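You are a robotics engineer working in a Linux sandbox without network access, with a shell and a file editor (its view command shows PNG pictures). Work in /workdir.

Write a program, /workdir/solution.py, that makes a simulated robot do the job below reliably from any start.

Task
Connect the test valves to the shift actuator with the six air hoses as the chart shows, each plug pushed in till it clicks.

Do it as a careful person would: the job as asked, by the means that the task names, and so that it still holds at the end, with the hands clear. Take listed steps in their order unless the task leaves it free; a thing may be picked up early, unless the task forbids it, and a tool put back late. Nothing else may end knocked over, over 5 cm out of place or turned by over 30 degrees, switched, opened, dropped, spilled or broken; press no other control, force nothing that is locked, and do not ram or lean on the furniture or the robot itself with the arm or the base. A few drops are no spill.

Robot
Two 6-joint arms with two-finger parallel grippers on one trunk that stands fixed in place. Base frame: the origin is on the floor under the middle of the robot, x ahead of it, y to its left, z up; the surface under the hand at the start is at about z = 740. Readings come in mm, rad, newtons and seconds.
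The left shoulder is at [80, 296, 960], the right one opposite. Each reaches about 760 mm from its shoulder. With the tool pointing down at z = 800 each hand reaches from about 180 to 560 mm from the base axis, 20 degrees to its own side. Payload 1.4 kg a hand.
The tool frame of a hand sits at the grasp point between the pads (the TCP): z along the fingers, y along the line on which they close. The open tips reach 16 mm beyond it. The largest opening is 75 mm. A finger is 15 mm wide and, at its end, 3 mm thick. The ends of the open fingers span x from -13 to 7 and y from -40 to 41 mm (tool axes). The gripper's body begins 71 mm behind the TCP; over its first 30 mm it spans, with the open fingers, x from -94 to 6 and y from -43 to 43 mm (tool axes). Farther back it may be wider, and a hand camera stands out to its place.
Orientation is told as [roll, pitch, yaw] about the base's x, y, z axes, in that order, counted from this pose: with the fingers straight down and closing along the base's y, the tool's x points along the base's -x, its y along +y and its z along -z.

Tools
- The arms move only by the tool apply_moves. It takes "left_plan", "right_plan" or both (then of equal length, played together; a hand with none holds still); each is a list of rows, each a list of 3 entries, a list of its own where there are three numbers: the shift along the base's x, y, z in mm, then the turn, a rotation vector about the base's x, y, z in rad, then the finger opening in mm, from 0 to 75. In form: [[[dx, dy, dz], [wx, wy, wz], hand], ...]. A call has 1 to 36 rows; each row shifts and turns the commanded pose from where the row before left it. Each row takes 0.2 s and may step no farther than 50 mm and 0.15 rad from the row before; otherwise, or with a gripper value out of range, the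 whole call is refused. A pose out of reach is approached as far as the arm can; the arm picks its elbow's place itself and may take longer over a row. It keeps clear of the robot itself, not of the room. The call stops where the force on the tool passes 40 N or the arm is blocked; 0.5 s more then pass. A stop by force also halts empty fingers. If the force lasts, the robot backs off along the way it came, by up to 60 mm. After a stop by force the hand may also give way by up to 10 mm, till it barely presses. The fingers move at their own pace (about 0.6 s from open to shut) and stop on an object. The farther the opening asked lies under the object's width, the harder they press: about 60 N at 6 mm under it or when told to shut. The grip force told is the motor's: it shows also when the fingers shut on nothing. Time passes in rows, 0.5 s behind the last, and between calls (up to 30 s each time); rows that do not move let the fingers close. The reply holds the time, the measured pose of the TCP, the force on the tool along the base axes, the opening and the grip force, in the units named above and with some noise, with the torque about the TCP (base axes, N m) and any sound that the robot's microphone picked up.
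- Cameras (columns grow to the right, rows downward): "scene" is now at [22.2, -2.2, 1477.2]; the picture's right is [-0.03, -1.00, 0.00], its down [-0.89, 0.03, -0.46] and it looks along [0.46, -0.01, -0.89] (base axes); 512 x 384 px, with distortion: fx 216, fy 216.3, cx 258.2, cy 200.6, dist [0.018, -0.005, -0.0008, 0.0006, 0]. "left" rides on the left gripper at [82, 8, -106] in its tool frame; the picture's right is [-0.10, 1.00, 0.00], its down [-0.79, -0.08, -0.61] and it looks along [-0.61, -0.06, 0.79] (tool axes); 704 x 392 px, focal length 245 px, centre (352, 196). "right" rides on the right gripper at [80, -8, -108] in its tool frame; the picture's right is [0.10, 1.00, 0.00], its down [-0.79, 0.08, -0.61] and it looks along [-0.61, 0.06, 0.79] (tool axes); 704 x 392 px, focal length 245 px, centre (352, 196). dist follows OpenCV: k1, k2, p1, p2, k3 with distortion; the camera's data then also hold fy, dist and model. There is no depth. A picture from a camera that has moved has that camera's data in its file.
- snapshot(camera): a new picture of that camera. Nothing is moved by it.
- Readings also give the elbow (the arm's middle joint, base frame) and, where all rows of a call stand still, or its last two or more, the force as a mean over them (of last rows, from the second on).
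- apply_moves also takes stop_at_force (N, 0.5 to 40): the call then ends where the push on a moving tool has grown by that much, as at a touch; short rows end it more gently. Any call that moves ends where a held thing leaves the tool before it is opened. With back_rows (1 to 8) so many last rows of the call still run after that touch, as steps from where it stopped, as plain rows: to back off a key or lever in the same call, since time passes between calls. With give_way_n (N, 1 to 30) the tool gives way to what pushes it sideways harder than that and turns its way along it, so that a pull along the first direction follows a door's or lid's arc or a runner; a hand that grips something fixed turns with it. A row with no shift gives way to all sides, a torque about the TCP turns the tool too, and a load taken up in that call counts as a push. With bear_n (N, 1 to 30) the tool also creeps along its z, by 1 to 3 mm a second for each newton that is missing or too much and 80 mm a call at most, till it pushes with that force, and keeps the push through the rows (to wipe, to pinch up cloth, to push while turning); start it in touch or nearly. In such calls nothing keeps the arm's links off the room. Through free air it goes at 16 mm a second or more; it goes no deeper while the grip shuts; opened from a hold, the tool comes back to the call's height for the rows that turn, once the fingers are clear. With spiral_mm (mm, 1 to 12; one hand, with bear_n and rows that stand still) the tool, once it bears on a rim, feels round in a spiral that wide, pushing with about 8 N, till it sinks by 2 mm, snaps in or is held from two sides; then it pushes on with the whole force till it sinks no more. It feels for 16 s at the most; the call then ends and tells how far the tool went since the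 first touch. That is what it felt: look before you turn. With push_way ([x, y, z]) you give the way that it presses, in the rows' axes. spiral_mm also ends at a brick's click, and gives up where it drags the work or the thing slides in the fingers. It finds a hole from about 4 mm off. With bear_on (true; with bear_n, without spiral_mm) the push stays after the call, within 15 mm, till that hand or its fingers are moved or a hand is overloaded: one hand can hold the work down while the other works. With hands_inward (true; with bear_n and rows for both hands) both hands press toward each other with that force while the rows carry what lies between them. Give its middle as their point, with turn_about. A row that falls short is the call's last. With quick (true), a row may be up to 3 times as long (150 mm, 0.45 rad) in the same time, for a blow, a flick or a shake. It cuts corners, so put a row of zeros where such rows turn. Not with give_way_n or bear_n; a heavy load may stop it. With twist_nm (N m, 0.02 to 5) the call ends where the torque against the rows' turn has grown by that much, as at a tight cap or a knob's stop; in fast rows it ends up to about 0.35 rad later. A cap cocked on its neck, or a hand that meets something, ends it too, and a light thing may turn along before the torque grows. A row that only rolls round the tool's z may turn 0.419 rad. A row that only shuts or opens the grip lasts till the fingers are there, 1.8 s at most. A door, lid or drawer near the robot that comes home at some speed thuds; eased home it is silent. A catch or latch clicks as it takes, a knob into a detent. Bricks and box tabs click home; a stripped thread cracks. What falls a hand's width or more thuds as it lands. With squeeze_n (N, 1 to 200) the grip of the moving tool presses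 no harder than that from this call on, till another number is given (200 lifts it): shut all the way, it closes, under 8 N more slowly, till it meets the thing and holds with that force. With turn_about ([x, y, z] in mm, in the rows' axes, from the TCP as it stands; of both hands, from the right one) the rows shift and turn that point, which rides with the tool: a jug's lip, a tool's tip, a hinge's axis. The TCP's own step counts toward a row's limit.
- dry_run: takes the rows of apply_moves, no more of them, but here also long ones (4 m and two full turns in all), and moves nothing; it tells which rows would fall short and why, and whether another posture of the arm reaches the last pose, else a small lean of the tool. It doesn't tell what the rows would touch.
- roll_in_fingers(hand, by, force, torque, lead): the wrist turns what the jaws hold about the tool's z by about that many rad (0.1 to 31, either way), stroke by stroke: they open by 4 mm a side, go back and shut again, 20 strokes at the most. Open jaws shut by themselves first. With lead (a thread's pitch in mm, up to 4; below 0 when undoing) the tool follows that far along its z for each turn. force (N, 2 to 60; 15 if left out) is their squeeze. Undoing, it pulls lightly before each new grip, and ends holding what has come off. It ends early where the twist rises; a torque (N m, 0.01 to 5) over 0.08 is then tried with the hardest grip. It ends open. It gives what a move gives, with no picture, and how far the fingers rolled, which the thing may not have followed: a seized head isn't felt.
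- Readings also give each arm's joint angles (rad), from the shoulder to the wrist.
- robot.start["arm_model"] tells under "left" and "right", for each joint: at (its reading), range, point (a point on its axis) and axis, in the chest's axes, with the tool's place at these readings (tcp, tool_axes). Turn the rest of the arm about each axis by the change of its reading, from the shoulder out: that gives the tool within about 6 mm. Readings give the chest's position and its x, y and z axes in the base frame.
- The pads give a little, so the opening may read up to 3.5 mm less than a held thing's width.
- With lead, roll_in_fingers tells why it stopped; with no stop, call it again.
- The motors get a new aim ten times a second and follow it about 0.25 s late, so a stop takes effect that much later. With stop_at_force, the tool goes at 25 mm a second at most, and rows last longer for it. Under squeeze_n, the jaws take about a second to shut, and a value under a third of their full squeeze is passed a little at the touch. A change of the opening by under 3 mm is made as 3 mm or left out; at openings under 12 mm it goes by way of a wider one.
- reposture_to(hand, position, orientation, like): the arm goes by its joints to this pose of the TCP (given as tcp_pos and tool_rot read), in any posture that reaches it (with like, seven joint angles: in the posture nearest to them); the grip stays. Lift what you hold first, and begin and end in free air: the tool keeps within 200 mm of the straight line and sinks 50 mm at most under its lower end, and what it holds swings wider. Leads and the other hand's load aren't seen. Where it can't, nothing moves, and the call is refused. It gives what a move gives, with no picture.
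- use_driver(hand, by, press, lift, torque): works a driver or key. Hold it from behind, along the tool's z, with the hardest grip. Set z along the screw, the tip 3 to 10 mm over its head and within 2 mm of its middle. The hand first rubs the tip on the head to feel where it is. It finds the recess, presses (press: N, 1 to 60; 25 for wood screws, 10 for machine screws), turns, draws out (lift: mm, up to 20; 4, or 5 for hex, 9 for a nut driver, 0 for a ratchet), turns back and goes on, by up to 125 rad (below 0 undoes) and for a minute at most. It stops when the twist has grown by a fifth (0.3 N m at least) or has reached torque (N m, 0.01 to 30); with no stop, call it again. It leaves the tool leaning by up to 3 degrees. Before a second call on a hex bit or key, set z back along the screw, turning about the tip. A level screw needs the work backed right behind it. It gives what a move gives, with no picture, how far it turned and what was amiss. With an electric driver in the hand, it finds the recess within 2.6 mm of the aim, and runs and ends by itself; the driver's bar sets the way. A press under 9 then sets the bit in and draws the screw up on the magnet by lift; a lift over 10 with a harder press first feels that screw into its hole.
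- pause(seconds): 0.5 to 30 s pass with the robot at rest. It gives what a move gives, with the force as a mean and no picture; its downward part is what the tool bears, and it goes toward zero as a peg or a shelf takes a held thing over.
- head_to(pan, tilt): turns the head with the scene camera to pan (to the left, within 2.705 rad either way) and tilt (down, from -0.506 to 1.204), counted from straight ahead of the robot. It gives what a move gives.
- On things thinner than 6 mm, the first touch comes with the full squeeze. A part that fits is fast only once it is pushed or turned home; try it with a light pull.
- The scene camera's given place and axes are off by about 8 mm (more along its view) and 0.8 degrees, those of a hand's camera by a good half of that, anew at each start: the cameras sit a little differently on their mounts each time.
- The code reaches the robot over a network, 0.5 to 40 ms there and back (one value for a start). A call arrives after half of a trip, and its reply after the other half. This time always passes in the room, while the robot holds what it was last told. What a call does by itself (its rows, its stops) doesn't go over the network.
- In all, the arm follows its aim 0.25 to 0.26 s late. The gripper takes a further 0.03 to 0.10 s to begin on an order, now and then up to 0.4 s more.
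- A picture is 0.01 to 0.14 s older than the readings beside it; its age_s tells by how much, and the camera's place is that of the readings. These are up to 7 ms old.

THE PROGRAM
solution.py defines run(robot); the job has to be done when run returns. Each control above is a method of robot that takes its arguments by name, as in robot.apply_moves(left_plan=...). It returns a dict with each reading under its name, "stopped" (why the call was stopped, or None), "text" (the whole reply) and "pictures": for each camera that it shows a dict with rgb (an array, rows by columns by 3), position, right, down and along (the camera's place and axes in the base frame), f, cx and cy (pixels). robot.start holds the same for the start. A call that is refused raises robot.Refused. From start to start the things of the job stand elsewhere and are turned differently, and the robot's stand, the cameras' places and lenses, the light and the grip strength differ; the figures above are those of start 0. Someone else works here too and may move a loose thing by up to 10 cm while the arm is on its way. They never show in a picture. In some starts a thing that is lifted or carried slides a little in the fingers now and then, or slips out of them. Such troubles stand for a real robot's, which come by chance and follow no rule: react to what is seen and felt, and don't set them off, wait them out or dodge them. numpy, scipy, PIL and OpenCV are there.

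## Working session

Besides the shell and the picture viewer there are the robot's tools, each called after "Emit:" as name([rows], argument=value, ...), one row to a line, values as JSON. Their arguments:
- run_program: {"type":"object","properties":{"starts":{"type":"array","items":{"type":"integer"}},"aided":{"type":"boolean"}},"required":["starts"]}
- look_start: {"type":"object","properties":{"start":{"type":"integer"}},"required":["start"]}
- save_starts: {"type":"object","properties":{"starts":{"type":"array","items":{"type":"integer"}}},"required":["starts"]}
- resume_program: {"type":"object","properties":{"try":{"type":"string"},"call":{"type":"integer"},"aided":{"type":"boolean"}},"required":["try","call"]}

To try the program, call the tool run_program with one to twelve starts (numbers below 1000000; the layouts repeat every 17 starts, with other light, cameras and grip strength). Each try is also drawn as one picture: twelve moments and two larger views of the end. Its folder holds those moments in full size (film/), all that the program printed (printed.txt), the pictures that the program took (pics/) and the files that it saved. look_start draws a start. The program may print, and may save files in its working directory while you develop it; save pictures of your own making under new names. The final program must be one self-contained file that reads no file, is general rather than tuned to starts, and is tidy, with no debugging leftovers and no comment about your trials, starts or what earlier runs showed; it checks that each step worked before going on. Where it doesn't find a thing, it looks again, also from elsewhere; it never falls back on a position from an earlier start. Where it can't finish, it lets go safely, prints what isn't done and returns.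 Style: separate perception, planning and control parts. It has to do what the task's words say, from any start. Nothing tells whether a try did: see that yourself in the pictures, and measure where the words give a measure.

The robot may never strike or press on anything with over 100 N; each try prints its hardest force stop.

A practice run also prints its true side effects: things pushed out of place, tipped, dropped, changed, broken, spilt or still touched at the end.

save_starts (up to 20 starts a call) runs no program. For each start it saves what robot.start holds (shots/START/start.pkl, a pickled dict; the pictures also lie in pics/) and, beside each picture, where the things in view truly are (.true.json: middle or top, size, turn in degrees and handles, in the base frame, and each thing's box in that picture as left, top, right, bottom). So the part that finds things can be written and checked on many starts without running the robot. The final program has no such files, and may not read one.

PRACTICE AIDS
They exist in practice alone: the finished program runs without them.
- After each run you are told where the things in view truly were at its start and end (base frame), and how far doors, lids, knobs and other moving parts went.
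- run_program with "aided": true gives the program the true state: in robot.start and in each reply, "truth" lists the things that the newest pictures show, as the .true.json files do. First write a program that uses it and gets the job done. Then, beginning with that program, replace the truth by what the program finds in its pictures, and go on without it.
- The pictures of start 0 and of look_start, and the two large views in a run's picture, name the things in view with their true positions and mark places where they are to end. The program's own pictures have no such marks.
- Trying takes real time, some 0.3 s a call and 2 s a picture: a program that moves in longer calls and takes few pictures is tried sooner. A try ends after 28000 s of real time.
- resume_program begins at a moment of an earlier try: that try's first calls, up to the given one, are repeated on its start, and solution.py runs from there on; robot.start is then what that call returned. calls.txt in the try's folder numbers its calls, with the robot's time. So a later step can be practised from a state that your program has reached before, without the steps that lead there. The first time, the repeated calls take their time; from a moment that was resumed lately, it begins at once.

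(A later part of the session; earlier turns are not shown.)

```bash
cd /workdir && ls . src dev runs | head -120 && wc -l src/*.py
```

```text
.:
dev
pics
runs
shots
solution.py
src
start0
v

dev:
avg.npy
ba0.py
base.py
build.py
crop.py
devhead.py
face0.py
face1.py
face2.py
held.pkl
held.py
kin0.py
kin1.py
kin2.py
mkheld.py
mont.py
plan_sim.py
src_015
stats.py
steps.py
strip.py
t1.py
t10.py
t11.py
t12.py
t13.py
t14.py
t15.py
t16.py
t17.py
t18.py
t19.py
t2.py
t20.py
t21.py
t22.py
t23.py
t24.py
t25.py
t26.py
t27.py
t28.py
t3.py
t4.py
t5.py
t6.py
t7.py
t8.py
t9.py
tips.pkl
trouble.py
util.py
views.pkl
views2.pkl
x1.py
x1b.py
x2b.py
x2s.py
x3.py
x4.py
x5.py
x6.py

runs:
002_start1
003_start0
004_start0
004_start1
004_start10
004_start11
004_start2
004_start3
004_start4
004_start5
004_start6
004_start7
004_start8
004_start9
005_start0
006_start0
007_start0
008_start0
009_start0
009_start1
009_start2
010_start0
010_start1
011_start0
011_start2
012_start0
012_start2
013_start0
013_start2
014_start0
014_start2
015_start0
015_start10
015_start2
015_start4
016_start0
016_start10
016_start3
016_start4
016_start6
016_start9

src:
a_head.py
b_face.py
   96 src/a_head.py
  217 src/b_face.py
  243 src/c_plug.py
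  129 src/d_plan.py
  233 src/e_arm.py
  157 src/f_hand.py
   96 src/g_job.py
 1171 total
```

```bash
cd /workdir && cat src/a_head.py src/b_face.py
```

```text
"""Connects the test valves to the shift actuator with six air hoses, as the chart shows.

Lengths are in mm, angles in rad, poses are 4x4 matrices in the base frame unless named otherwise.
The rig's frame lies on the table under the socket faces, midway between the two blocks:
x points into the sockets, y to the left, z up.
"""
from collections import Counter
from dataclasses import dataclass
from functools import cache

import cv2
import numpy as np
from scipy import ndimage
from scipy.spatial.transform import Rotation

# ======================================================================================
# Geometry
# ======================================================================================

HANDS = ("left", "right")
SIDE = {"left": 1, "right": -1}
TOOL_DOWN = np.diag([-1.0, 1.0, -1.0])
TABLE_Z = 740.0

VALVES = {1: 250.0, 2: 210.0, 3: 170.0, 4: 130.0, 5: 90.0, 6: 50.0}
PORTS = {"SPLIT A": -51.0, "SPLIT B": -89.0, "GEAR A": -131.0, "GEAR B": -169.0,
         "RANGE A": -211.0, "RANGE B": -249.0}
SOCKET_Z = 40.0
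RIG_HALF_WIDTH = 292.0


def unit(v):
    return np.asarray(v, float) / np.linalg.norm(v)


def turn(rotvec):
    return cv2.Rodrigues(np.asarray(rotvec, float))[0]


def rotvec_of(matrix):
    return Rotation.from_matrix(matrix).as_rotvec()


def pose(axes=np.eye(3), point=(0, 0, 0)):
    result = np.eye(4)
    result[:3, :3], result[:3, 3] = axes, point
    return result


def inverse(frame):
    return pose(frame[:3, :3].T, -frame[:3, :3].T @ frame[:3, 3])


def carry(frame, points):
    return np.asarray(points, float) @ frame[:3, :3].T + frame[:3, 3]


def nudged(frame, step):
    """The frame shifted by step[:3] and turned about its own origin by step[3:], in its parent's axes."""
    return pose(turn(step[3:]) @ frame[:3, :3], frame[:3, 3] + step[:3])


def step_between(start, end):
    return np.r_[end[:3, 3] - start[:3, 3], rotvec_of(end[:3, :3] @ start[:3, :3].T)]


def shifted(frame, x=0.0, y=0.0, z=0.0):
    return pose(frame[:3, :3], frame[:3, 3] + [x, y, z])


def tool_at(point, pitch, yaw=0.0):
    """A tool pose with the fingers raised forward from straight down by `pitch`."""
    return pose(turn([0, 0, yaw]) @ turn([0, -pitch, 0]) @ TOOL_DOWN, point)


def wrap(angle):
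    return (angle + np.pi) % (2 * np.pi) - np.pi


def robust_fit(misfit, start, spread, outlier, centre=None, rounds=6):
    """Gauss-Newton fit. misfit(x) is in standard deviations and counts less beyond `outlier`;
    x is drawn toward `centre` within `spread`. Returns x and the information matrix of the data."""
    x = np.array(start, float)
    spread = np.asarray(spread, float)
    centre = x.copy() if centre is None else centre
    for _ in range(rounds):
        error = misfit(x)
        slopes = np.array([(misfit(x + d) - error) / d.sum() for d in np.diag(spread * 1e-3)]).T
        weighted = slopes.T / (1 + (error / outlier) ** 2)
        information = weighted @ slopes
        change = np.linalg.solve(information + np.diag(spread ** -2), weighted @ error + (x - centre) / spread ** 2)
        x -= change
        if np.max(np.abs(change / spread)) < 1e-3:
            break
    return x, information


# ======================================================================================
# Perception
# ======================================================================================

class Picture:
    """A camera picture with the pose of its camera (x right, y down, z along the view)."""

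    def __init__(self, data):
        self.rgb = np.ascontiguousarray(data["rgb"][..., :3])
        self.gray = cv2.cvtColor(self.rgb, cv2.COLOR_RGB2GRAY).astype(np.float32)
        self.focal = np.array([data["f"], data.get("fy", data["f"])])
        self.centre = np.array([data["cx"], data["cy"]]) - 0.5
        self.radial = np.array(data.get("dist", (0, 0)), float)[:2]
        axes = np.array([data["right"], data["down"], data["along"]], float).T
        self.camera = pose(Rotation.from_matrix(axes).as_matrix(), data["position"])

    def pixels(self, points, camera=None):
        """Where points show; those behind the camera land far outside the picture."""
        local = carry(inverse(self.camera if camera is None else camera), points)
        flat = local[..., :2] / np.maximum(local[..., 2:], 1e-3)
        if self.radial.any():
            square = np.minimum((flat ** 2).sum(-1, keepdims=True), 3.0)
            flat = flat * (1 + self.radial[0] * square + self.radial[1] * square ** 2)
        return flat * self.focal + self.centre

    def rays(self, pixels):
        """Directions of view in the camera's axes, for a lens without distortion."""
        flat = (np.asarray(pixels, float) - self.centre) / self.focal
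        return np.concatenate([flat, np.ones_like(flat[..., :1])], -1)

    def holds(self, pixels, margin=0):
        height, width = self.gray.shape
        return ((pixels > margin) & (pixels < [width - 1 - margin, height - 1 - margin])).all(-1)


def sample(image, pixels, outside=0.0):
    at = np.clip(pixels, -1e4, 1e4).astype(np.float32)
    return cv2.remap(image, at[..., 0], at[..., 1], cv2.INTER_LINEAR, borderValue=(outside,) * 4)


def lettering(text, width, height, stroke):
    """The text as an ink map that just fills width by height pixels."""
    sheet = np.zeros((200, 120 * len(text) + 100), np.uint8)
    cv2.putText(sheet, text, (30, 150), cv2.FONT_HERSHEY_SIMPLEX, 4, 255, stroke, cv2.LINE_AA)
    x, y, w, h = cv2.boundingRect(sheet)
    return cv2.resize(sheet[y:y + h, x:x + w], (width, height), interpolation=cv2.INTER_AREA) / np.float32(255)


def peak_offset(before, at, after):
    return 0.5 * (before - after) / min(before - 2 * at + after, -1e-9)


@dataclass
class FaceFix:
    """A camera's pose in the rig's frame, as found from the socket faces."""
    camera: np.ndarray
    information: np.ndarray
    marks: int
    score: float


class FaceTracker:
    """Finds a hand camera's pose from the holes and the lettering on the two socket faces."""

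    SCALE, LEFT, TOP = 2.0, 320.0, 92.0
    WORDS = (("TEST", 203.2, 162.3, 13.0, 24.7), ("VALVES", 157.6, 96.8, 13.0, 24.7),
             ("SPLIT", -44.3, -95.6, 12.6, 25.8), ("GEAR", -124.2, -175.7, 12.6, 25.8),
             ("RANGE", -204.6, -255.4, 14.0, 24.4))

    def __init__(self):
        self.sockets = [*VALVES.values(), *PORTS.values()]
        self.drawing = cv2.GaussianBlur(self._draw(), (0, 0), 1.0)
        self.marks = [(y, SOCKET_Z, 7, 7) for y in self.sockets] + [(y, 60.5, 7, 8.5) for y in self.sockets]
        self.marks += [(y, 19, 11, 7) for y in (193, 172, 148, 128, 107, -57, -83, -137, -163, -217, -243)]

    def _draw(self):
        fine = 4 * self.SCALE
        sheet = np.full((int(110 * fine), int(640 * fine)), 110, np.float32)

        def box(left, right, low, high):
            return sheet[round((self.TOP - high) * fine):round((self.TOP - low) * fine),
                         round((self.LEFT - left) * fine):round((self.LEFT - right) * fine)]

        def write(text, area, tone, stroke):
            area += (tone - area) * lettering(text, *area.shape[::-1], stroke)

        box(292, -292, 4, 11)[:] = box(-33, -267, 11, 70)[:] = 25
        box(274, 26, 11, 70)[:] = 150
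        for middle in (-70, -150, -230):
            box(middle + 37, middle - 37, 11, 70)[:] = 80
        for y, name in zip(self.sockets, "123456ABABAB"):
            cv2.circle(sheet, (round((self.LEFT - y) * fine), round((self.TOP - SOCKET_Z) * fine)),
                       round(3.4 * fine), 25, -1)
            half = 3.0 if name == "1" else 4.2
            write(name, box(y + half, y - half, 52.4, 68.0), 30 if y > 0 else 200, 26)
        for text, *area in self.WORDS:
            write(text, box(*area), 40 if area[0] > 0 else 190, 18)
        return cv2.resize(sheet, None, fx=0.25, fy=0.25, interpolation=cv2.INTER_AREA)

    def _to_picture(self, picture, camera, scale, border=0):
        """Homography from the pixels of a flat view of the faces to those of the picture."""
        lens = np.diag([*picture.focal, 1.0])
        lens[:2, 2] = picture.centre
        plane = np.array([[0, 0, 0], [-1 / scale, 0, self.LEFT + border - 0.5 / scale],
                          [0, -1 / scale, self.TOP + border - 0.5 / scale]])
        plane[:, 2] -= camera[:3, 3]
        return lens @ camera[:3, :3].T @ plane

    def _flat_view(self, picture, camera, scale, border=0):
        size = (int((640 + 2 * border) * scale), int((110 + 2 * border) * scale))
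        return cv2.warpPerspective(picture.gray, self._to_picture(picture, camera, scale, border), size,
                                   flags=cv2.INTER_LINEAR | cv2.WARP_INVERSE_MAP, borderValue=-1e4)

    def _in_sight(self, camera, y):
        sight = np.array([0, y, SOCKET_Z]) - camera[:3, 3]
        return sight[0] > 0.3 * np.linalg.norm(sight) and sight @ camera[:3, 2] > 30

    def _guesses(self, picture, camera, reach, count):
        """Poses that each bring one socket's whole column onto a likely match, with that socket's y."""
        view = self._flat_view(picture, camera, 1.0, reach)
        view[view < 0] = 100
        drawing = cv2.resize(self.drawing, None, fx=1 / self.SCALE, fy=1 / self.SCALE, interpolation=cv2.INTER_AREA)
        found = []
        for y in filter(lambda y: self._in_sight(camera, y), self.sockets):
            column, row = int(self.LEFT - y - 16), int(self.TOP - 68)
            scores = cv2.matchTemplate(view[row:row + 56 + 2 * reach, column:column + 32 + 2 * reach],
                                       drawing[row:row + 56, column:column + 32], cv2.TM_CCOEFF_NORMED)
            for _ in range(2):
                _, score, _, (u, v) = cv2.minMaxLoc(scores)
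                cv2.circle(scores, (u, v), 12, -1, -1)
                wanted = np.array([0, y, SOCKET_Z]) - camera[:3, 3]
                seen = wanted - [0, u - reach, v - reach]
                found.append((score, y, nudged(camera, np.r_[0, 0, 0, np.cross(unit(seen), unit(wanted))])))
        return [(guess, y) for _, y, guess in sorted(found, key=lambda f: -f[0])[:count]]

    def _match(self, picture, camera, search, near, within):
        """The marks that show within `search` mm of their places: points, pixels and scores."""
        view = self._flat_view(picture, camera, self.SCALE)
        to_picture = self._to_picture(picture, camera, self.SCALE)
        pad = int(search * self.SCALE)
        points, pixels, scores = [], [], []
        for y, z, half_width, half_height in self.marks:
            u0, u1, v0, v1 = (round(c * self.SCALE) for c in (self.LEFT - y - half_width, self.LEFT - y + half_width,
                                                              self.TOP - z - half_height, self.TOP - z + half_height))
            window = view[v0 - pad:v1 + pad, u0 - pad:u1 + pad]
            if abs(y - near) > within or not self._in_sight(camera, y) or window.min() < 0:
                continue
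            match = cv2.matchTemplate(window, self.drawing[v0:v1, u0:u1], cv2.TM_CCOEFF_NORMED)
            _, score, _, (u, v) = cv2.minMaxLoc(match)
            if score > 0.6 and 0 < u < 2 * pad and 0 < v < 2 * pad:
                spot = to_picture @ [(u0 + u1 - 1) / 2 + u - pad + peak_offset(*match[v, u - 1:u + 2]),
                                     (v0 + v1 - 1) / 2 + v - pad + peak_offset(*match[v - 1:v + 2, u]), 1]
                points.append((0, y, z))
                pixels.append(spot[:2] / spot[2])
                scores.append(score)
        return np.array(points, float), np.array(pixels), np.array(scores)

    def _grow(self, picture, expected, spread, camera, near):
        """Fits the pose to the marks round one socket, then to more and more of them."""
        for search, within in ((5, 50), (5, 100), (4, 200), (3, 700), (2, 700)):
            points, pixels, scores = self._match(picture, camera, search, near, within)
            if len(points) < 2:
                continue
            noise = (0.15 + 1.2 * (1 - scores))[:, None] * (search / 2)
            step, information = robust_fit(
                lambda s: ((picture.pixels(points, nudged(expected, s)) - pixels) / noise).ravel(),
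                step_between(expected, camera), spread, 2.0, centre=np.zeros(6))
            camera = nudged(expected, step)
        if len(points) < 5:
            return None
        good = np.linalg.norm(picture.pixels(points, camera) - pixels, axis=1) < 1.0
        return FaceFix(camera, information, int(good.sum()), float((scores[good] ** 3).sum()))

    def locate(self, picture, expected, settled):
        """The camera's pose in the rig's frame or None; `settled` tells that `expected` is good to a few mm."""
        spread = np.repeat([4.0, 0.015] if settled else [12.0, 0.06], 3)
        guesses = self._guesses(picture, expected, *((12, 3) if settled else (50, 8)))
        fixes = [self._grow(picture, expected, spread, guess, y) for guess, y in guesses]
        best = max(filter(None, fixes), key=lambda fix: fix.score, default=None)
        return best if best and best.marks >= (6 if settled else 14) else None


FINGER_END = np.array([10.0, 38.5, 14.5])


def nominal_mount(hand):
    """The hand camera's pose in the tool frame, as built."""
    place = np.array([80.0, 8.0 * SIDE[hand], -108.0])
    along, right = unit(-place), unit([-0.1 * SIDE[hand], 1, 0])
    return pose(np.array([right, np.cross(along, right), along]).T, place)


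def find_mount(hand, pictures):
    """The hand camera's pose in the tool frame, from the wide open fingers, which stay dark in all pictures."""
    zoom, top, left = 4, 105, 235
    brightest = np.max([picture.gray for picture in pictures], 0)[top:top + 115, left:left + 234]
    brightest = cv2.resize(brightest, None, fx=zoom, fy=zoom, interpolation=cv2.INTER_CUBIC)
    dark = np.percentile(brightest, 4)
    blobs, _ = ndimage.label(brightest < dark + 0.4 * (np.median(brightest[:30 * zoom]) - dark))
    ends = []
    for roots in np.array_split(blobs[-1], 2):
        if not roots.any():
            return None
        rows, columns = np.nonzero(blobs == np.bincount(roots[roots > 0]).argmax())
        end = rows < rows.min() + 2.5 * zoom
        ends.append((np.array([columns[end].mean(), rows[end].mean()]) + 0.5) / zoom - 0.5 + [left, top])
    mount, points = nominal_mount(hand), FINGER_END * [[1, -1, 1], [1, 1, 1]]

    def misfit(shift):
        return (pictures[0].pixels(points, nudged(mount, np.r_[shift, 0, 0, 0])) - ends).ravel()

    shift, _ = robust_fit(misfit, np.zeros(3), [20] * 3, 100)
    if np.abs(misfit(shift)).max() > 2.5 or np.linalg.norm(shift) > 25:
        return None
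    return nudged(mount, np.r_[shift, 0, 0, 0])
```

```bash
cd /workdir && cat src/c_plug.py src/d_plan.py
```

```text
# A plug's frame lies in the middle of its coloured body, with x toward the tip.
NOTHING, BRASS, PAINT = range(3)
PLUG_TIP, PLUG_RADIUS, STEM = 31.0, 8.0, 14.0
PLUG_PARTS = np.array([(17, 30, 2.5, BRASS), (11, 17, 7.8, BRASS), (-10.3, 11, 7.8, PAINT),
                       (-18, -10.3, 3.8, PAINT), (-45, -18, 2, PAINT)])


def plug_stuff(eye, points):
    """What of a plug is seen from `eye` toward the points, all in the plug's frame."""
    rays = (points - eye)[:, None]
    back, front, radius, stuff = PLUG_PARTS.T
    square = (rays[..., 1:] ** 2).sum(-1)
    nearest = -(rays[..., 1:] @ eye[1:]) / square
    depth = nearest ** 2 - (eye[1:] @ eye[1:] - radius ** 2) / square
    half = np.sqrt(np.maximum(depth, 0))
    ends = (np.array([back, front])[:, None] - eye[0]) / (rays[..., 0] + 1e-9)
    enter, leave = np.maximum(nearest - half, ends.min(0)), np.minimum(nearest + half, ends.max(0))
    enter[enter >= leave] = np.inf
    return np.where(np.isfinite(enter.min(1)), stuff[enter.argmin(1)], NOTHING).astype(int)


PLUG_SIDES = np.array([(x, 2.5) for x in range(19, 29, 2)] + [(x, 7.9) for x in range(-9, 17, 2)]
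                      + [(-14, 3.7), (-16, 3.7)])
PLUG_RIMS = np.array([(17, 8.0), (11, 8.0), (-10.4, 7.7)])
CLOSE_RIMS = np.array([(x, PLUG_RADIUS, side * angle) for side in (-1, 1) for x, arc in (
    (16.7, (0.45, 1.0, 4)), (10.5, (0.1, 1.25, 7)), (-10.0, (1.3, 2.6, 8))) for angle in np.linspace(*arc)])
FINGER_ROOM = np.stack(np.broadcast_arrays(*np.meshgrid(np.arange(-15.0, 7), np.arange(12.0, 18)), -2), -1)


def on_cylinders(eye, x, radius, angle, lengthwise=False):
    """Points on a plug's edges, `angle` round from the side that faces the eye, and directions across them."""
    sine, cosine = np.sin(angle + np.arctan2(eye[1], eye[2])), np.cos(angle + np.arctan2(eye[1], eye[2]))
    points = np.stack([x, radius * sine, radius * cosine], 1)
    along = np.where(np.reshape(lengthwise, (-1, 1)), [1, 0, 0], np.stack([0 * x, cosine, -sine], 1))
    normals = np.cross(along, points - eye)
    return points, normals / np.linalg.norm(normals, axis=1, keepdims=True)


def plug_outline(eye):
    """Points on the edges that show from `eye`, their outward directions, and the stuff inside and outside."""
    away = max(np.hypot(eye[1], eye[2]), 9.0)
    edges = [(x, radius, angle, 0) for x, radius in PLUG_RIMS for angle in np.linspace(-np.pi, np.pi, 33)[1:]]
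    edges += [(x, radius, side * np.arccos(radius / away), 1) for x, radius in PLUG_SIDES for side in (-1, 1)]
    x, radius, angle, lengthwise = np.array(edges).T
    points, normals = on_cylinders(eye, x, radius, angle, lengthwise)
    inner, close, outer, beyond = (plug_stuff(eye, points + k * normals) for k in (-1.2, -0.4, 0.4, 1.2))
    keep = (close != outer) & (close == inner) & (outer == beyond) & ~((x == 17) & (np.abs(angle) < 0.3))
    normals[inner < outer] *= -1
    return points[keep], normals[keep], np.maximum(inner, outer)[keep], np.minimum(inner, outer)[keep]


def strongest_edges(steps, slopes, weights=1.0):
    """For each row of slopes, taken between the steps, where the steepest one lies and how steep it is."""
    best = (slopes * weights)[:, 1:-1].argmax(1) + 1
    around = np.take_along_axis(slopes, best[:, None] + [-1, 0, 1], 1)
    return steps[best + 1] + 0.5 * np.clip([peak_offset(*three) for three in around], -1, 1), np.maximum(around[:, 1], 0)


COLOURS = ("blue", "green", "red", "yellow", "white", "orange")
# Mixes of red, green and blue in which each stuff is brighter than what lies round it, also in the shade.
TINTS = {"blue": (-1, 0, 1), "green": (-0.5, 1, -0.5), "red": (1, -1, 0), "yellow": (0, 1, -1),
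         "white": (0, 0, 1), "orange": (1, -1, 0), "brass": (1, 0, -1)}


def colour_maps(rgb):
    """For each colour and for brass, how much each pixel looks like it. Brass is duller than its neighbours."""
    hue, saturation, value = cv2.split(cv2.cvtColor(rgb / 255, cv2.COLOR_RGB2HSV))
    hue = (hue + 60) % 360 - 60
    pale = saturation < 0.25
    usual = float(np.median(np.r_[value[:len(value) // 2][pale[:len(value) // 2]], 1.0]))
    bare = (pale & (np.abs(value - usual) < 0.25 * usual)).astype(np.float32)
    table = (cv2.blur(bare * value, (71, 71)) + 0.05 * usual) / (cv2.blur(bare, (71, 71)) + 0.05)
    bright = (value - table) / np.minimum(0.35 * table, 1.02 - table)
    vivid = np.clip((saturation - 0.25) / 0.25, 0, 1) * np.clip((value - 0.1) / 0.1, 0, 1)
    shine = np.clip(bright - 0.5, 0, 1)
    bands = {"red": (-15, 11), "orange": (14, 32 + 8 * shine), "brass": (32 + 8 * shine, 46 - 4 * shine),
             "yellow": (46 - 4 * shine, 64), "green": (66, 100), "blue": (200, 240)}
    maps = {name: vivid * np.clip(np.minimum(hue - low, high - hue) / 3 + 0.5, 0, 1)
            for name, (low, high) in bands.items()}
    return dict(maps, white=(1 - vivid) * np.clip(bright, 0, 1))


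def behind_blocks(eye, points):
    """Whether the blocks stand on these points or between them and the eye."""
    bounds = (np.array([[-3, -275, -1], [140, 275, 86]]) - eye) / (points[..., None, :] - eye + 1e-9)
    return bounds.min(-2).max(-1) < np.minimum(bounds.max(-2).min(-1), 1)


TABLE_GRID = np.stack(np.broadcast_arrays(*np.meshgrid(np.arange(-350, 150, 3.0), np.arange(-600, 600, 3.0)),
                                          PLUG_RADIUS), -1)


@dataclass(eq=False)
class Sighting:
    colour: str
    plug: np.ndarray
    score: float = 1.0
    crowding: float = 0.0


class PlugSight:
    """Finds plugs in one picture. `camera` is the camera's pose in the frame that the plugs are given in."""

    def __init__(self, picture, camera):
        self.picture, self.camera = picture, camera
        self.rgb = picture.rgb.astype(np.float32)
        self.maps = colour_maps(self.rgb)

    def _outline(self, plug):
        """The outline's points, pixels, outward pixel steps for one mm, and the stuff inside and outside."""
        camera = inverse(plug) @ self.camera
        points, normals, inner, outer = plug_outline(camera[:3, 3])
        pixels = self.picture.pixels(points, camera)
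        return points, pixels, self.picture.pixels(points + normals, camera) - pixels, inner, outer

    def _contrast(self, colour, inside, outside, inner, outer):
        """How well the colours at these pixels, a row for each point of the outline, match the plug's."""
        paint, brass = (sample(self.maps[name], inside) - sample(self.maps[name], outside) for name in (colour, "brass"))
        return np.where((inner == BRASS)[:, None], brass, np.where((outer == BRASS)[:, None], (paint - brass) / 2, paint))

    def slide(self, colour, plug, reach):
        """The best match of the outline within `reach` mm across the view: its score and the plug's pose."""
        _, pixels, out, inner, outer = self._outline(plug)
        depth = carry(inverse(self.camera), plug[:3, 3])[2]
        if depth < 40:
            return -1.0, plug
        steps = np.arange(-reach, reach + 0.1, 1.5 if reach > 3 else 1.0)
        shifts = np.stack(np.meshgrid(steps, steps), -1).reshape(-1, 2)
        spots = pixels[:, None] + shifts * self.picture.focal / depth
        scores = self._contrast(colour, spots - 1.8 * out[:, None], spots + 1.8 * out[:, None], inner, outer).mean(0)
        return scores.max(), nudged(plug, np.r_[self.camera[:3, :2] @ shifts[scores.argmax()], 0, 0, 0])

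    def _drawn_to(self, edges, across, noise, points, plug, expected, spread):
        """The pose that brings the points onto the edges. `spread` bounds its step from `expected`, in its axes."""
        def misfit(step):
            moved = self.picture.pixels(points, inverse(expected @ nudged(np.eye(4), step)) @ self.camera)
            return ((moved - edges) * across).sum(1) / noise

        step, _ = robust_fit(misfit, step_between(np.eye(4), inverse(expected) @ plug), spread, 1.5, np.zeros(6), 4)
        return expected @ nudged(np.eye(4), step)

    def on_table(self, colour, plug):
        """The score and pose of a plug that lies on the table about where `plug` shows."""
        eye = self.camera[:3, 3]
        ray = plug[:3, 3] - eye
        plug = level = lying_at(eye + ray * (PLUG_RADIUS - eye[2]) / min(ray[2], -1.0), heading_of(plug))
        for search in (3.0, 2.0, 1.5):
            points, pixels, out, inner, outer = self._outline(plug)
            across = out / np.linalg.norm(out, axis=1, keepdims=True)
            steps = np.arange(-search - 1, search + 1.1, 0.5)
            spots = pixels[:, None] + steps[:, None] * across[:, None]
            shades = sample(self.rgb, spots)
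            fitting = self._contrast(colour, spots - 1.5 * across[:, None], spots + 1.5 * across[:, None], inner, outer)
            offsets, slopes = strongest_edges(steps, np.linalg.norm(shades[:, 2:] - shades[:, :-2], axis=-1),
                                              0.3 + np.maximum(fitting[:, 1:-1], 0))
            plug = self._drawn_to(pixels + offsets[:, None] * across, across, (0.25 + 6 / (slopes + 0.1)) * search / 1.5,
                                  points, plug, level, [8, 8, 0.7, 0.001, 0.01, 0.3])
        return self.slide(colour, plug, 0)[0], plug

    def _rims(self, plug):
        """The points, pixels and outward directions of the rims that show from close behind."""
        camera = inverse(plug) @ self.camera
        points, normals = on_cylinders(camera[:3, 3], *CLOSE_RIMS.T)
        normals *= np.sign((normals * points)[:, 1:].sum(1, keepdims=True))
        pixels = self.picture.pixels(points, camera)
        out = self.picture.pixels(points + normals, camera) - pixels
        return points, pixels, out / np.linalg.norm(out, axis=1, keepdims=True)

    def close_up(self, colour, expected, reach, tilt):
        """The score and pose of a plug between the fingers, within `reach` pixels and `tilt` of where it is expected."""
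        brass, paint = (np.maximum(self.rgb @ np.float32(TINTS[name]), 0) for name in ("brass", colour))

        def tint(spots):
            return np.where(CLOSE_RIMS[:, :1] > 15, sample(brass, spots), sample(paint, spots))

        def best_shift(pitch):
            plug = expected @ pose(turn([0, pitch, 0]))
            _, pixels, out = self._rims(plug)
            shifts = np.stack(np.meshgrid(*(np.arange(-r, r + 1.0) for r in reach)), -1).reshape(-1, 2)
            inside, outside = (tint((pixels + k * out)[:, None] + shifts) for k in (-1.5, 1.5))
            scores = np.clip((inside - outside) / (inside + outside + 20) / 0.4, -1, 1).mean(0) - 0.75 * pitch ** 2
            shift = shifts[scores.argmax()] / self.picture.focal * carry(inverse(self.camera), plug[:3, 3])[2]
            return scores.max(), nudged(plug, np.r_[self.camera[:3, :2] @ shift, 0, 0, 0])

        score, plug = max(map(best_shift, np.linspace(-tilt, tilt, 9)), key=lambda trial: trial[0])
        for search in (2.0, 1.5):
            points, pixels, out = self._rims(plug)
            steps = np.arange(-search - 1, search + 1.1, 0.5)
            tints = tint(pixels[:, None] + steps[:, None] * out[:, None])
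            offsets, slopes = strongest_edges(steps, tints[:, :-2] - tints[:, 2:])
            plug = self._drawn_to(pixels + offsets[:, None] * out, out, 0.25 + 3 / (slopes + 0.1),
                                  points, plug, expected, [1.5, reach[0] / 2, 1.5, 0.001, tilt / 2, 0.03])
        return score, plug

    def crowding(self, plug):
        """How much of the room that the fingers need beside this plug is taken by hoses."""
        taken = sum(self.maps[colour] for colour in COLOURS)
        return max(sample(taken, self.picture.pixels(carry(plug, FINGER_ROOM * [1, side, 1]), self.camera)).mean()
                   for side in (-1, 1))

    def find_lying(self, colour, near=None):
        """The plugs of this colour that show whole on the table, or on the part of it near a point."""
        blobs = cv2.blur(sample(self.maps[colour], self.picture.pixels(TABLE_GRID, self.camera)), (5, 5))
        blobs[behind_blocks(self.camera[:3, 3], TABLE_GRID)] = 0
        if near is not None:
            blobs[np.linalg.norm(TABLE_GRID - near, axis=-1) > 130] = 0
        found = []
        for _ in range(8):
            _, strength, _, (u, v) = cv2.minMaxLoc(blobs)
            if strength < 0.42:
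                break
            cv2.circle(blobs, (u, v), 6, 0, -1)
            trials = [self.slide(colour, lying_at(TABLE_GRID[v, u], heading), 7.5)
                      for heading in np.linspace(-np.pi, np.pi, 24, endpoint=False)]
            score, plug = max(trials, key=lambda trial: trial[0])
            if score > 0.25:
                score, plug = self.on_table(colour, plug)
                if score > 0.35 and self.picture.holds(self._outline(plug)[1]).all():
                    found.append(Sighting(colour, plug, score, self.crowding(plug)))
        return distinct(found)


def lying_at(point, heading):
    return pose(turn([0, 0, heading]), [point[0], point[1], PLUG_RADIUS])


def heading_of(plug):
    return np.arctan2(plug[1, 0], plug[0, 0])


def apart(one, other):
    return np.linalg.norm(one[:3, 3] - other[:3, 3])


def distinct(sightings):
    """The best sighting of each plug, the clearest first."""
    kept = []
    for sighting in sorted(sightings, key=lambda sighting: -sighting.score):
        if all(apart(sighting.plug, other.plug) > (20 if sighting.colour == other.colour else 12) for other in kept):
            kept.append(sighting)
    return kept


# ======================================================================================
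# Planning
# ======================================================================================

HOSE_LENGTH = 455.0
ARC_DEPTH, BACK_ROW = 205.0, -228.0
# Tool poses in a plug's frame. Only the first is fit for pushing a plug in; the others serve to turn one.
GRASPS = (tool_at((-10, 0, 13), 0.55), tool_at((-2, 0, 14), 0.0), tool_at((2, 0, 14), 0.0, np.pi))


def seated_at(socket, roll=0.0):
    return pose(turn([roll, 0, 0]), [STEM - PLUG_TIP, socket, SOCKET_Z])


def in_sweep(plug, lanes):
    """Whether a hose that is laid between these two values of y may come to lie over this plug or fence it in."""
    across = abs(plug[1, 3] - np.mean(lanes)) / (np.ptp(lanes) / 2 + 35)
    return across ** 2.5 + abs(plug[0, 3] / ARC_DEPTH) ** 2.5 < 1


@dataclass
class Step:
    """One plug is taken up and brought to `target`: into a socket or, without one, to a better place."""
    sighting: Sighting
    hand: str
    grasp: np.ndarray
    target: np.ndarray
    socket: float | None = None


class Planner:
    """Chooses the next step. Before a hose is laid across the table, the loose plugs in its way go to the back."""

    def __init__(self, chart, arms):
        self.chart, self.arms = chart, arms
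        self.failures = Counter()
        self.loose, self.seated, self.sockets = [], set(), {}

    def _picks(self, hand, plug, grasp):
        return all(self.arms[hand].reaches(plug @ grasp @ pose(point=(0, 0, -back))) for back in (0, 50))

    def _seat(self, hand, socket):
        """The pose in which this hand seats a plug, leaning over as little as its reach needs, or None."""
        seats = (seated_at(socket, -SIDE[hand] * roll) for roll in (0.0, 0.15, 0.3))
        return next((seat for seat in seats if self.arms[hand].reaches(seat @ GRASPS[0], 0.95)), None)

    def _direct(self, sighting, socket):
        """The step that takes a plug straight to its socket, or None."""
        for hand in sorted(HANDS, key=lambda hand: -SIDE[hand] * socket + 200 * self.failures[socket, hand]):
            seat = self._seat(hand, socket)
            if seat is not None and self._picks(hand, sighting.plug, GRASPS[0]):
                return Step(sighting, hand, GRASPS[0], seat, socket)
        return None

    def _mate(self, sighting):
        """The pose of the plug at the other end of the hose, or None where it was not seen."""
        ends = [seated_at(y) for y in self.chart[sighting.colour] if y in self.seated]
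        ends += [other.plug for other in self.loose if other.colour == sighting.colour and other is not sighting]
        return ends[0] if ends else None

    def free_spots(self, sighting):
        """Poses at the back of the table for this plug, the nearest and least crowded first."""
        others, mate = [other.plug for other in self.loose if other is not sighting], self._mate(sighting)

        def cost(spot):
            total = abs(spot[1, 3] - sighting.plug[1, 3]) / 60 + 2 * abs(heading_of(spot))
            total += sum(max(65 - apart(spot, other), 0) / 8 for other in others)
            if mate is not None:
                total += max(60 - (spot[1, 3] - mate[1, 3]) * np.sign(self.sockets[sighting]), 0) / 30
                total += max(apart(spot, mate) - 0.8 * HOSE_LENGTH, 0) / 10
            return total

        return sorted((lying_at((BACK_ROW, y), heading) for y in range(-440, 441, 10)
                       for heading in (0, -0.7, 0.7, -1.3, 1.3)), key=cost)

    def _put_back(self, sighting):
        """A step that lays a plug at the back, where it is out of the way and can be taken for its socket."""
        hands = sorted(HANDS, key=lambda hand: -SIDE[hand] * sighting.plug[1, 3])
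        holds = [(hand, grasp) for grasp in GRASPS for hand in hands if self._picks(hand, sighting.plug, grasp)]
        for spot in self.free_spots(sighting)[:200] if holds else ():
            hold = next((hold for hold in holds if self._picks(hold[0], spot, hold[1])), None)
            if hold and self._direct(Sighting(sighting.colour, spot), self.sockets[sighting]):
                return Step(sighting, *hold, spot)
        return None

    def _assign(self):
        """The socket for each loose plug. A hose's left plug goes to its valve, so that the hose gets no twist."""
        sockets = {}
        for colour, ends in self.chart.items():
            plugs = sorted((s for s in self.loose if s.colour == colour), key=lambda s: -s.plug[1, 3])
            free = [y for y in ends if y not in self.seated]
            if len(plugs) == 1:
                free.sort(key=lambda y: abs(y - plugs[0].plug[1, 3]))
            sockets.update(zip(plugs, free))
        return sockets

    def _in_the_way(self, sighting):
        ends = self.chart[sighting.colour]
        lanes = ends if self.seated & set(ends) else (sighting.plug[1, 3], self.sockets[sighting])
        return [other for other in self.loose if other.colour != sighting.colour and in_sweep(other.plug, lanes)]

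    def _hindrance(self, sighting):
        failures = sum(self.failures[self.sockets[sighting], hand] for hand in HANDS)
        return 1.5 * failures + 20 * max(sighting.crowding - 0.05, 0)

    def _cost(self, sighting):
        socket, mate = self.sockets[sighting], self._mate(sighting)
        cost = self._hindrance(sighting) + sum(1 + self._hindrance(other) for other in self._in_the_way(sighting))
        if not self.seated & set(self.chart[sighting.colour]):
            cost += abs(socket - sighting.plug[1, 3]) / 250
            if mate is not None:
                crossing = (mate[1, 3] - socket) * np.sign(socket) + 20
                cost += np.clip(crossing / 5, 0, 12) + 3 * (apart(mate, seated_at(socket)) > 0.9 * HOSE_LENGTH)
        return cost

    def next_step(self, loose, seated):
        self.loose, self.seated = loose, seated
        self.sockets = self._assign()
        ranked = sorted(loose, key=self._cost)
        note("rank", [(s.colour, self.sockets[s], round(float(self._cost(s)), 1)) for s in ranked][:6])  #dev
        for sighting in ranked:
            for other in sorted(self._in_the_way(sighting), key=lambda s: self._hindrance(s) + s.plug[0, 3] / 200):
                if step := self._put_back(other):
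                    return step
            if step := self._direct(sighting, self.sockets[sighting]) or self._put_back(sighting):
                return step
        return None
```

```bash
cd /workdir && cat src/e_arm.py
```

```text
# ======================================================================================
# Control
# ======================================================================================

class Linkage:
    """Forward and inverse kinematics of one arm."""

    JOINTS = [0, 1, 3, 4, 5, 6]

    def __init__(self, model, chest):
        self.rest, self.limits, points, axes = (np.array(model[key], float)[self.JOINTS]
                                                for key in ("at", "range", "point", "axis"))
        self.points = carry(chest, points)
        self.axes = np.array([chest[:3, :3] @ unit(axis) for axis in axes])
        self.tool = chest @ pose(Rotation.from_matrix(np.array(model["tool_axes"]).T).as_matrix(), model["tcp"])

    def _links(self, joints):
        links = [np.eye(4)]
        for point, axis, angle in zip(self.points, self.axes, joints - self.rest):
            rotation = turn(axis * angle)
            links.append(links[-1] @ pose(rotation, point - rotation @ point))
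        return links

    def forward(self, joints):
        return self._links(joints)[-1] @ self.tool

    def jacobian(self, joints):
        links = self._links(joints)
        axes = np.array([link[:3, :3] @ axis for link, axis in zip(links, self.axes)])
        points = np.array([carry(link, point) for link, point in zip(links, self.points)])
        return np.vstack([np.cross(axes, (links[-1] @ self.tool)[:3, 3] - points).T, axes.T])

    def solve(self, tool, start):
        """The joints near `start` that give this tool pose, or None."""
        joints, weights = np.array(start, float), np.repeat([0.004, 1.0], 3)
        for _ in range(40):
            error = step_between(self.forward(joints), tool) * weights
            if np.abs(error).max() < 2e-5:
                return joints
            slopes = self.jacobian(joints) * weights[:, None]
            change = np.linalg.solve(slopes.T @ slopes + 1e-5 * np.eye(6), slopes.T @ error)
            joints += change / max(1.0, np.abs(change).max() / 0.35)
        return None

    def room(self, joints):
        """How far the joints are from the nearest end of their ranges."""
        return np.min([joints - self.limits[:, 0], self.limits[:, 1] - joints])

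    def within(self, joints):
        return np.clip(joints, self.limits[:, 0] + 0.06, self.limits[:, 1] - 0.06)


class Calibration:
    """Learns from fixes on the socket faces where a hand's camera truly is at given joint readings."""

    SPREAD = np.r_[[0.035] * 6, 15, 15, 3, 0.03, [1.0] * 3, [0.008] * 3]
    SCATTER = np.diag(np.repeat([0.8, 0.003], 3) ** 2)

    def __init__(self, linkage, rig, mount):
        self.linkage, self.rough_rig, self.rough_mount = linkage, rig, mount
        self.views, self.rest = [], np.zeros(6)
        self._use(np.zeros(16))

    def _use(self, values):
        self.values, self.offsets = values, values[:6]
        self.base = inverse(nudged(self.rough_rig, np.r_[values[6:9], 0, 0, values[9]]))
        self.mount = nudged(self.rough_mount, values[10:])

    def _modelled(self, joints):
        return self.base @ self.linkage.forward(joints + self.offsets)

    def tool(self, joints):
        return nudged(self._modelled(joints), self.rest)

    def joints_for(self, tool, near):
        joints = self.linkage.solve(inverse(self.base) @ nudged(tool, -self.rest), near + self.offsets)
        return None if joints is None else joints - self.offsets

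    def learn(self, joints, fix):
        """Refits the model, with this fix in the place of older ones from nearly the same posture."""
        scatter = np.linalg.inv(fix.information + np.diag(np.repeat([30.0, 0.2], 3) ** -2)) + self.SCATTER
        self.views = [view for view in self.views if np.abs(view[0] - joints).max() > 0.15][-15:]
        self.views.append((joints, fix.camera, np.linalg.cholesky(np.linalg.inv(scatter)).T))

        def misfit(values):
            self._use(values)
            return np.concatenate([weight @ step_between(self._modelled(at) @ self.mount, camera)
                                   for at, camera, weight in self.views])

        self._use(robust_fit(misfit, self.values, self.SPREAD, 3.0, np.zeros(16), 4)[0])

    def follow(self, joints, fix):
        """Takes up what the model leaves over at this posture."""
        self.rest = step_between(self._modelled(joints), fix.camera @ inverse(self.mount))


class Halted(Exception):
    """A move was stopped before its end or could not be planned."""


class Arm:
    """One arm with its gripper and camera. Tool poses are true ones, in the rig's frame."""

    STIFFNESS = np.array([80, 80, 80, 10, 10, 10]) * 1e3
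    FRICTION = np.array([6.5, 23, 13, 16, 11.5, 10]) * 1e-3

    def __init__(self, robot, hand, rig, tracker):
        start = robot.start
        self.robot, self.hand, self.tracker = robot, hand, tracker
        self.linkage = Linkage(start["arm_model"][hand], pose(np.array(start["chest axes"]).T, start["chest position"]))
        self.calibration = Calibration(self.linkage, rig, nominal_mount(hand))
        self.aim = self._read(start)
        self.opening, self.leaning, self.clicks = 75.0, np.zeros(6), 0
        self.friction = self.FRICTION.copy()

    @property
    def tool(self):
        return self.calibration.tool(self.joints)

    def _read(self, reply):
        axes = Rotation.from_euler("xyz", reply[self.hand + "_tool_rot"]).as_matrix() @ TOOL_DOWN
        reading = pose(axes, reply[self.hand + "_tcp_pos"])
        joints = np.array(reply[self.hand + "_joint angles"])[Linkage.JOINTS]
        exact = self.linkage.solve(reading, joints)
        self.joints = joints if exact is None else exact
        self.width = reply[self.hand + "_gripper_width"]
        self.force = np.array(reply[self.hand + "_ft_force"])  #dev
        return reading

    def _send(self, aims):
        """Leads the commanded pose through these poses, one row each."""
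        rows = []
        for aim in aims:
            step = step_between(self.aim, aim)
            count = int(max(np.linalg.norm(step[:3]) / 49, np.linalg.norm(step[3:]) / 0.148)) + 1
            rows += [[(step[:3] / count).tolist(), (step[3:] / count).tolist(), float(self.opening)]] * count
            self.aim = aim
        for first in range(0, len(rows), 36):
            reply = self.robot.apply_moves(**{self.hand + "_plan": rows[first:first + 36]})
            reading = self._read(reply)
            self.clicks += "snap" in reply["text"]
            LOG.append(("go", self.hand, self.aim, self.joints, reply))  #dev
            if reply["stopped"]:
                self.aim, self.leaning = reading, np.zeros(6)
                raise Halted(reply["stopped"])

    def reaches(self, tool, bend=0.6):
        """Whether the arm gets to this pose with room in its joints and its elbow bent this much."""
        joints = self.calibration.joints_for(tool, self.linkage.rest)
        return joints is not None and self.linkage.room(joints) > 0.08 and joints[2] > bend

    def _joints_for(self, tool):
        joints = self.calibration.joints_for(tool, self.joints)
        if joints is None:
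            raise Halted("a pose is out of reach")
        return self.linkage.within(joints)

    def _aim_at(self, joints, before):
        """The joint aims that bring the joints from `before` to these readings against their friction."""
        self.leaning = np.clip(self.leaning + (joints - before) / 0.0015, -1, 1)
        return joints + self.leaning * self.friction

    def _travel(self, way, free):
        """Leads the joints through these readings. After a free move, where they came to rest shows
        their friction, and the commanded pose is reckoned anew from there, which takes up any load."""
        start, leaning = self.joints, self.leaning
        aims = [self._aim_at(joints, before) for before, joints in zip([start, *way], way)]
        self._send([self.linkage.forward(aim) for aim in aims + aims[-1:]])
        if free:
            short = (way[-1] - self.joints) * self.leaning
            turned = (leaning * self.leaning < -0.9) & (np.abs(way[-1] - start).max() < 0.5)
            LOG.append(("land", self.hand, way[-1], self.joints, start, leaning, self.leaning, self.friction))  #dev
            self.friction = np.clip(self.friction + 0.12 * turned * np.clip(short, -0.006, 0.006),
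                                    0.5 * self.FRICTION, 1.6 * self.FRICTION)
            self.aim = self.linkage.forward(self.joints + self.leaning * self.friction)

    def move(self, *tools, pace=40.0, free=True):
        """Goes straight from pose to pose, `pace` mm a row, easing out. `free` tells that nothing is to be touched."""
        way, start = [self.joints], self.tool
        for tool in tools:
            step = step_between(start, tool)
            length = max(np.linalg.norm(step[:3]), 300 * np.linalg.norm(step[3:]), 0.1)
            left, stride = [0.0], 1.5 if tool is tools[-1] else pace
            while left[0] + stride < length:
                left, stride = [left[0] + stride, *left], min(2.4 * stride, pace)
            for distance in left:
                joints = self.calibration.joints_for(nudged(start, (1 - distance / length) * step), way[-1])
                if joints is not None:
                    way.append(self.linkage.within(joints))
            start = tool
        if joints is None:
            raise Halted("a pose is out of reach")
        self._travel(way[1:], free)

    def approach(self, tool, direction):
        """Comes to a pose by a short run-up in which every joint moves, and repeats that till it is met exactly."""
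        goal = self._joints_for(tool)
        run = goal - self._joints_for(shifted(tool, *(-6 * direction)))
        run = np.copysign(np.maximum(np.abs(run), 0.35 * self.friction), run)
        for _ in range(3):
            self._travel([goal - share * run for share in (1, 1, 1, 0.6, 0.25, 0)], True)
            miss = step_between(self.tool, tool)[:3]
            note("approach", miss, (goal - self.joints) * 1e3)  #dev
            if np.linalg.norm(np.cross(miss, direction)) < 0.4 and abs(miss @ direction) < 1.5:
                break

    def press(self, tool, at, forces):
        """Aims so far beyond this pose that the point `at` pushes along x with one force after the other."""
        joints = self._joints_for(tool)
        wrench = np.r_[1, 0, 0, np.cross(at - tool[:3, 3], [1, 0, 0])]
        give = self.linkage.jacobian(joints + self.calibration.offsets).T @ wrench / self.STIFFNESS
        aim = self._aim_at(joints, self.joints)
        self._send([self.linkage.forward(self.linkage.within(aim + force * give)) for force in forces])

    def grip(self, opening):
        self.opening = opening
        self._send([self.aim] * 3)

    def look(self, learn=True):
        """Takes a picture, and sets the arm's own pose right by the socket faces where they show."""
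        reply = self.robot.snapshot(camera=self.hand)
        picture, calibration = Picture(reply["pictures"][self.hand]), self.calibration
        expected = self.tool @ calibration.mount
        fix = self.tracker.locate(picture, expected, len(calibration.views) >= 3)
        if fix:
            if learn:
                calibration.learn(self.joints, fix)
            calibration.follow(self.joints, fix)
        LOG.append(("snap", self.hand, reply, self.joints, expected, fix, self.tool @ calibration.mount, calibration.mount))  #dev
        self.truth = reply.get("truth")  #dev
        note("look", len(LOG), fix and (fix.marks, step_between(expected, fix.camera) * DEG))  #dev
        return PlugSight(picture, self.tool @ calibration.mount)
```

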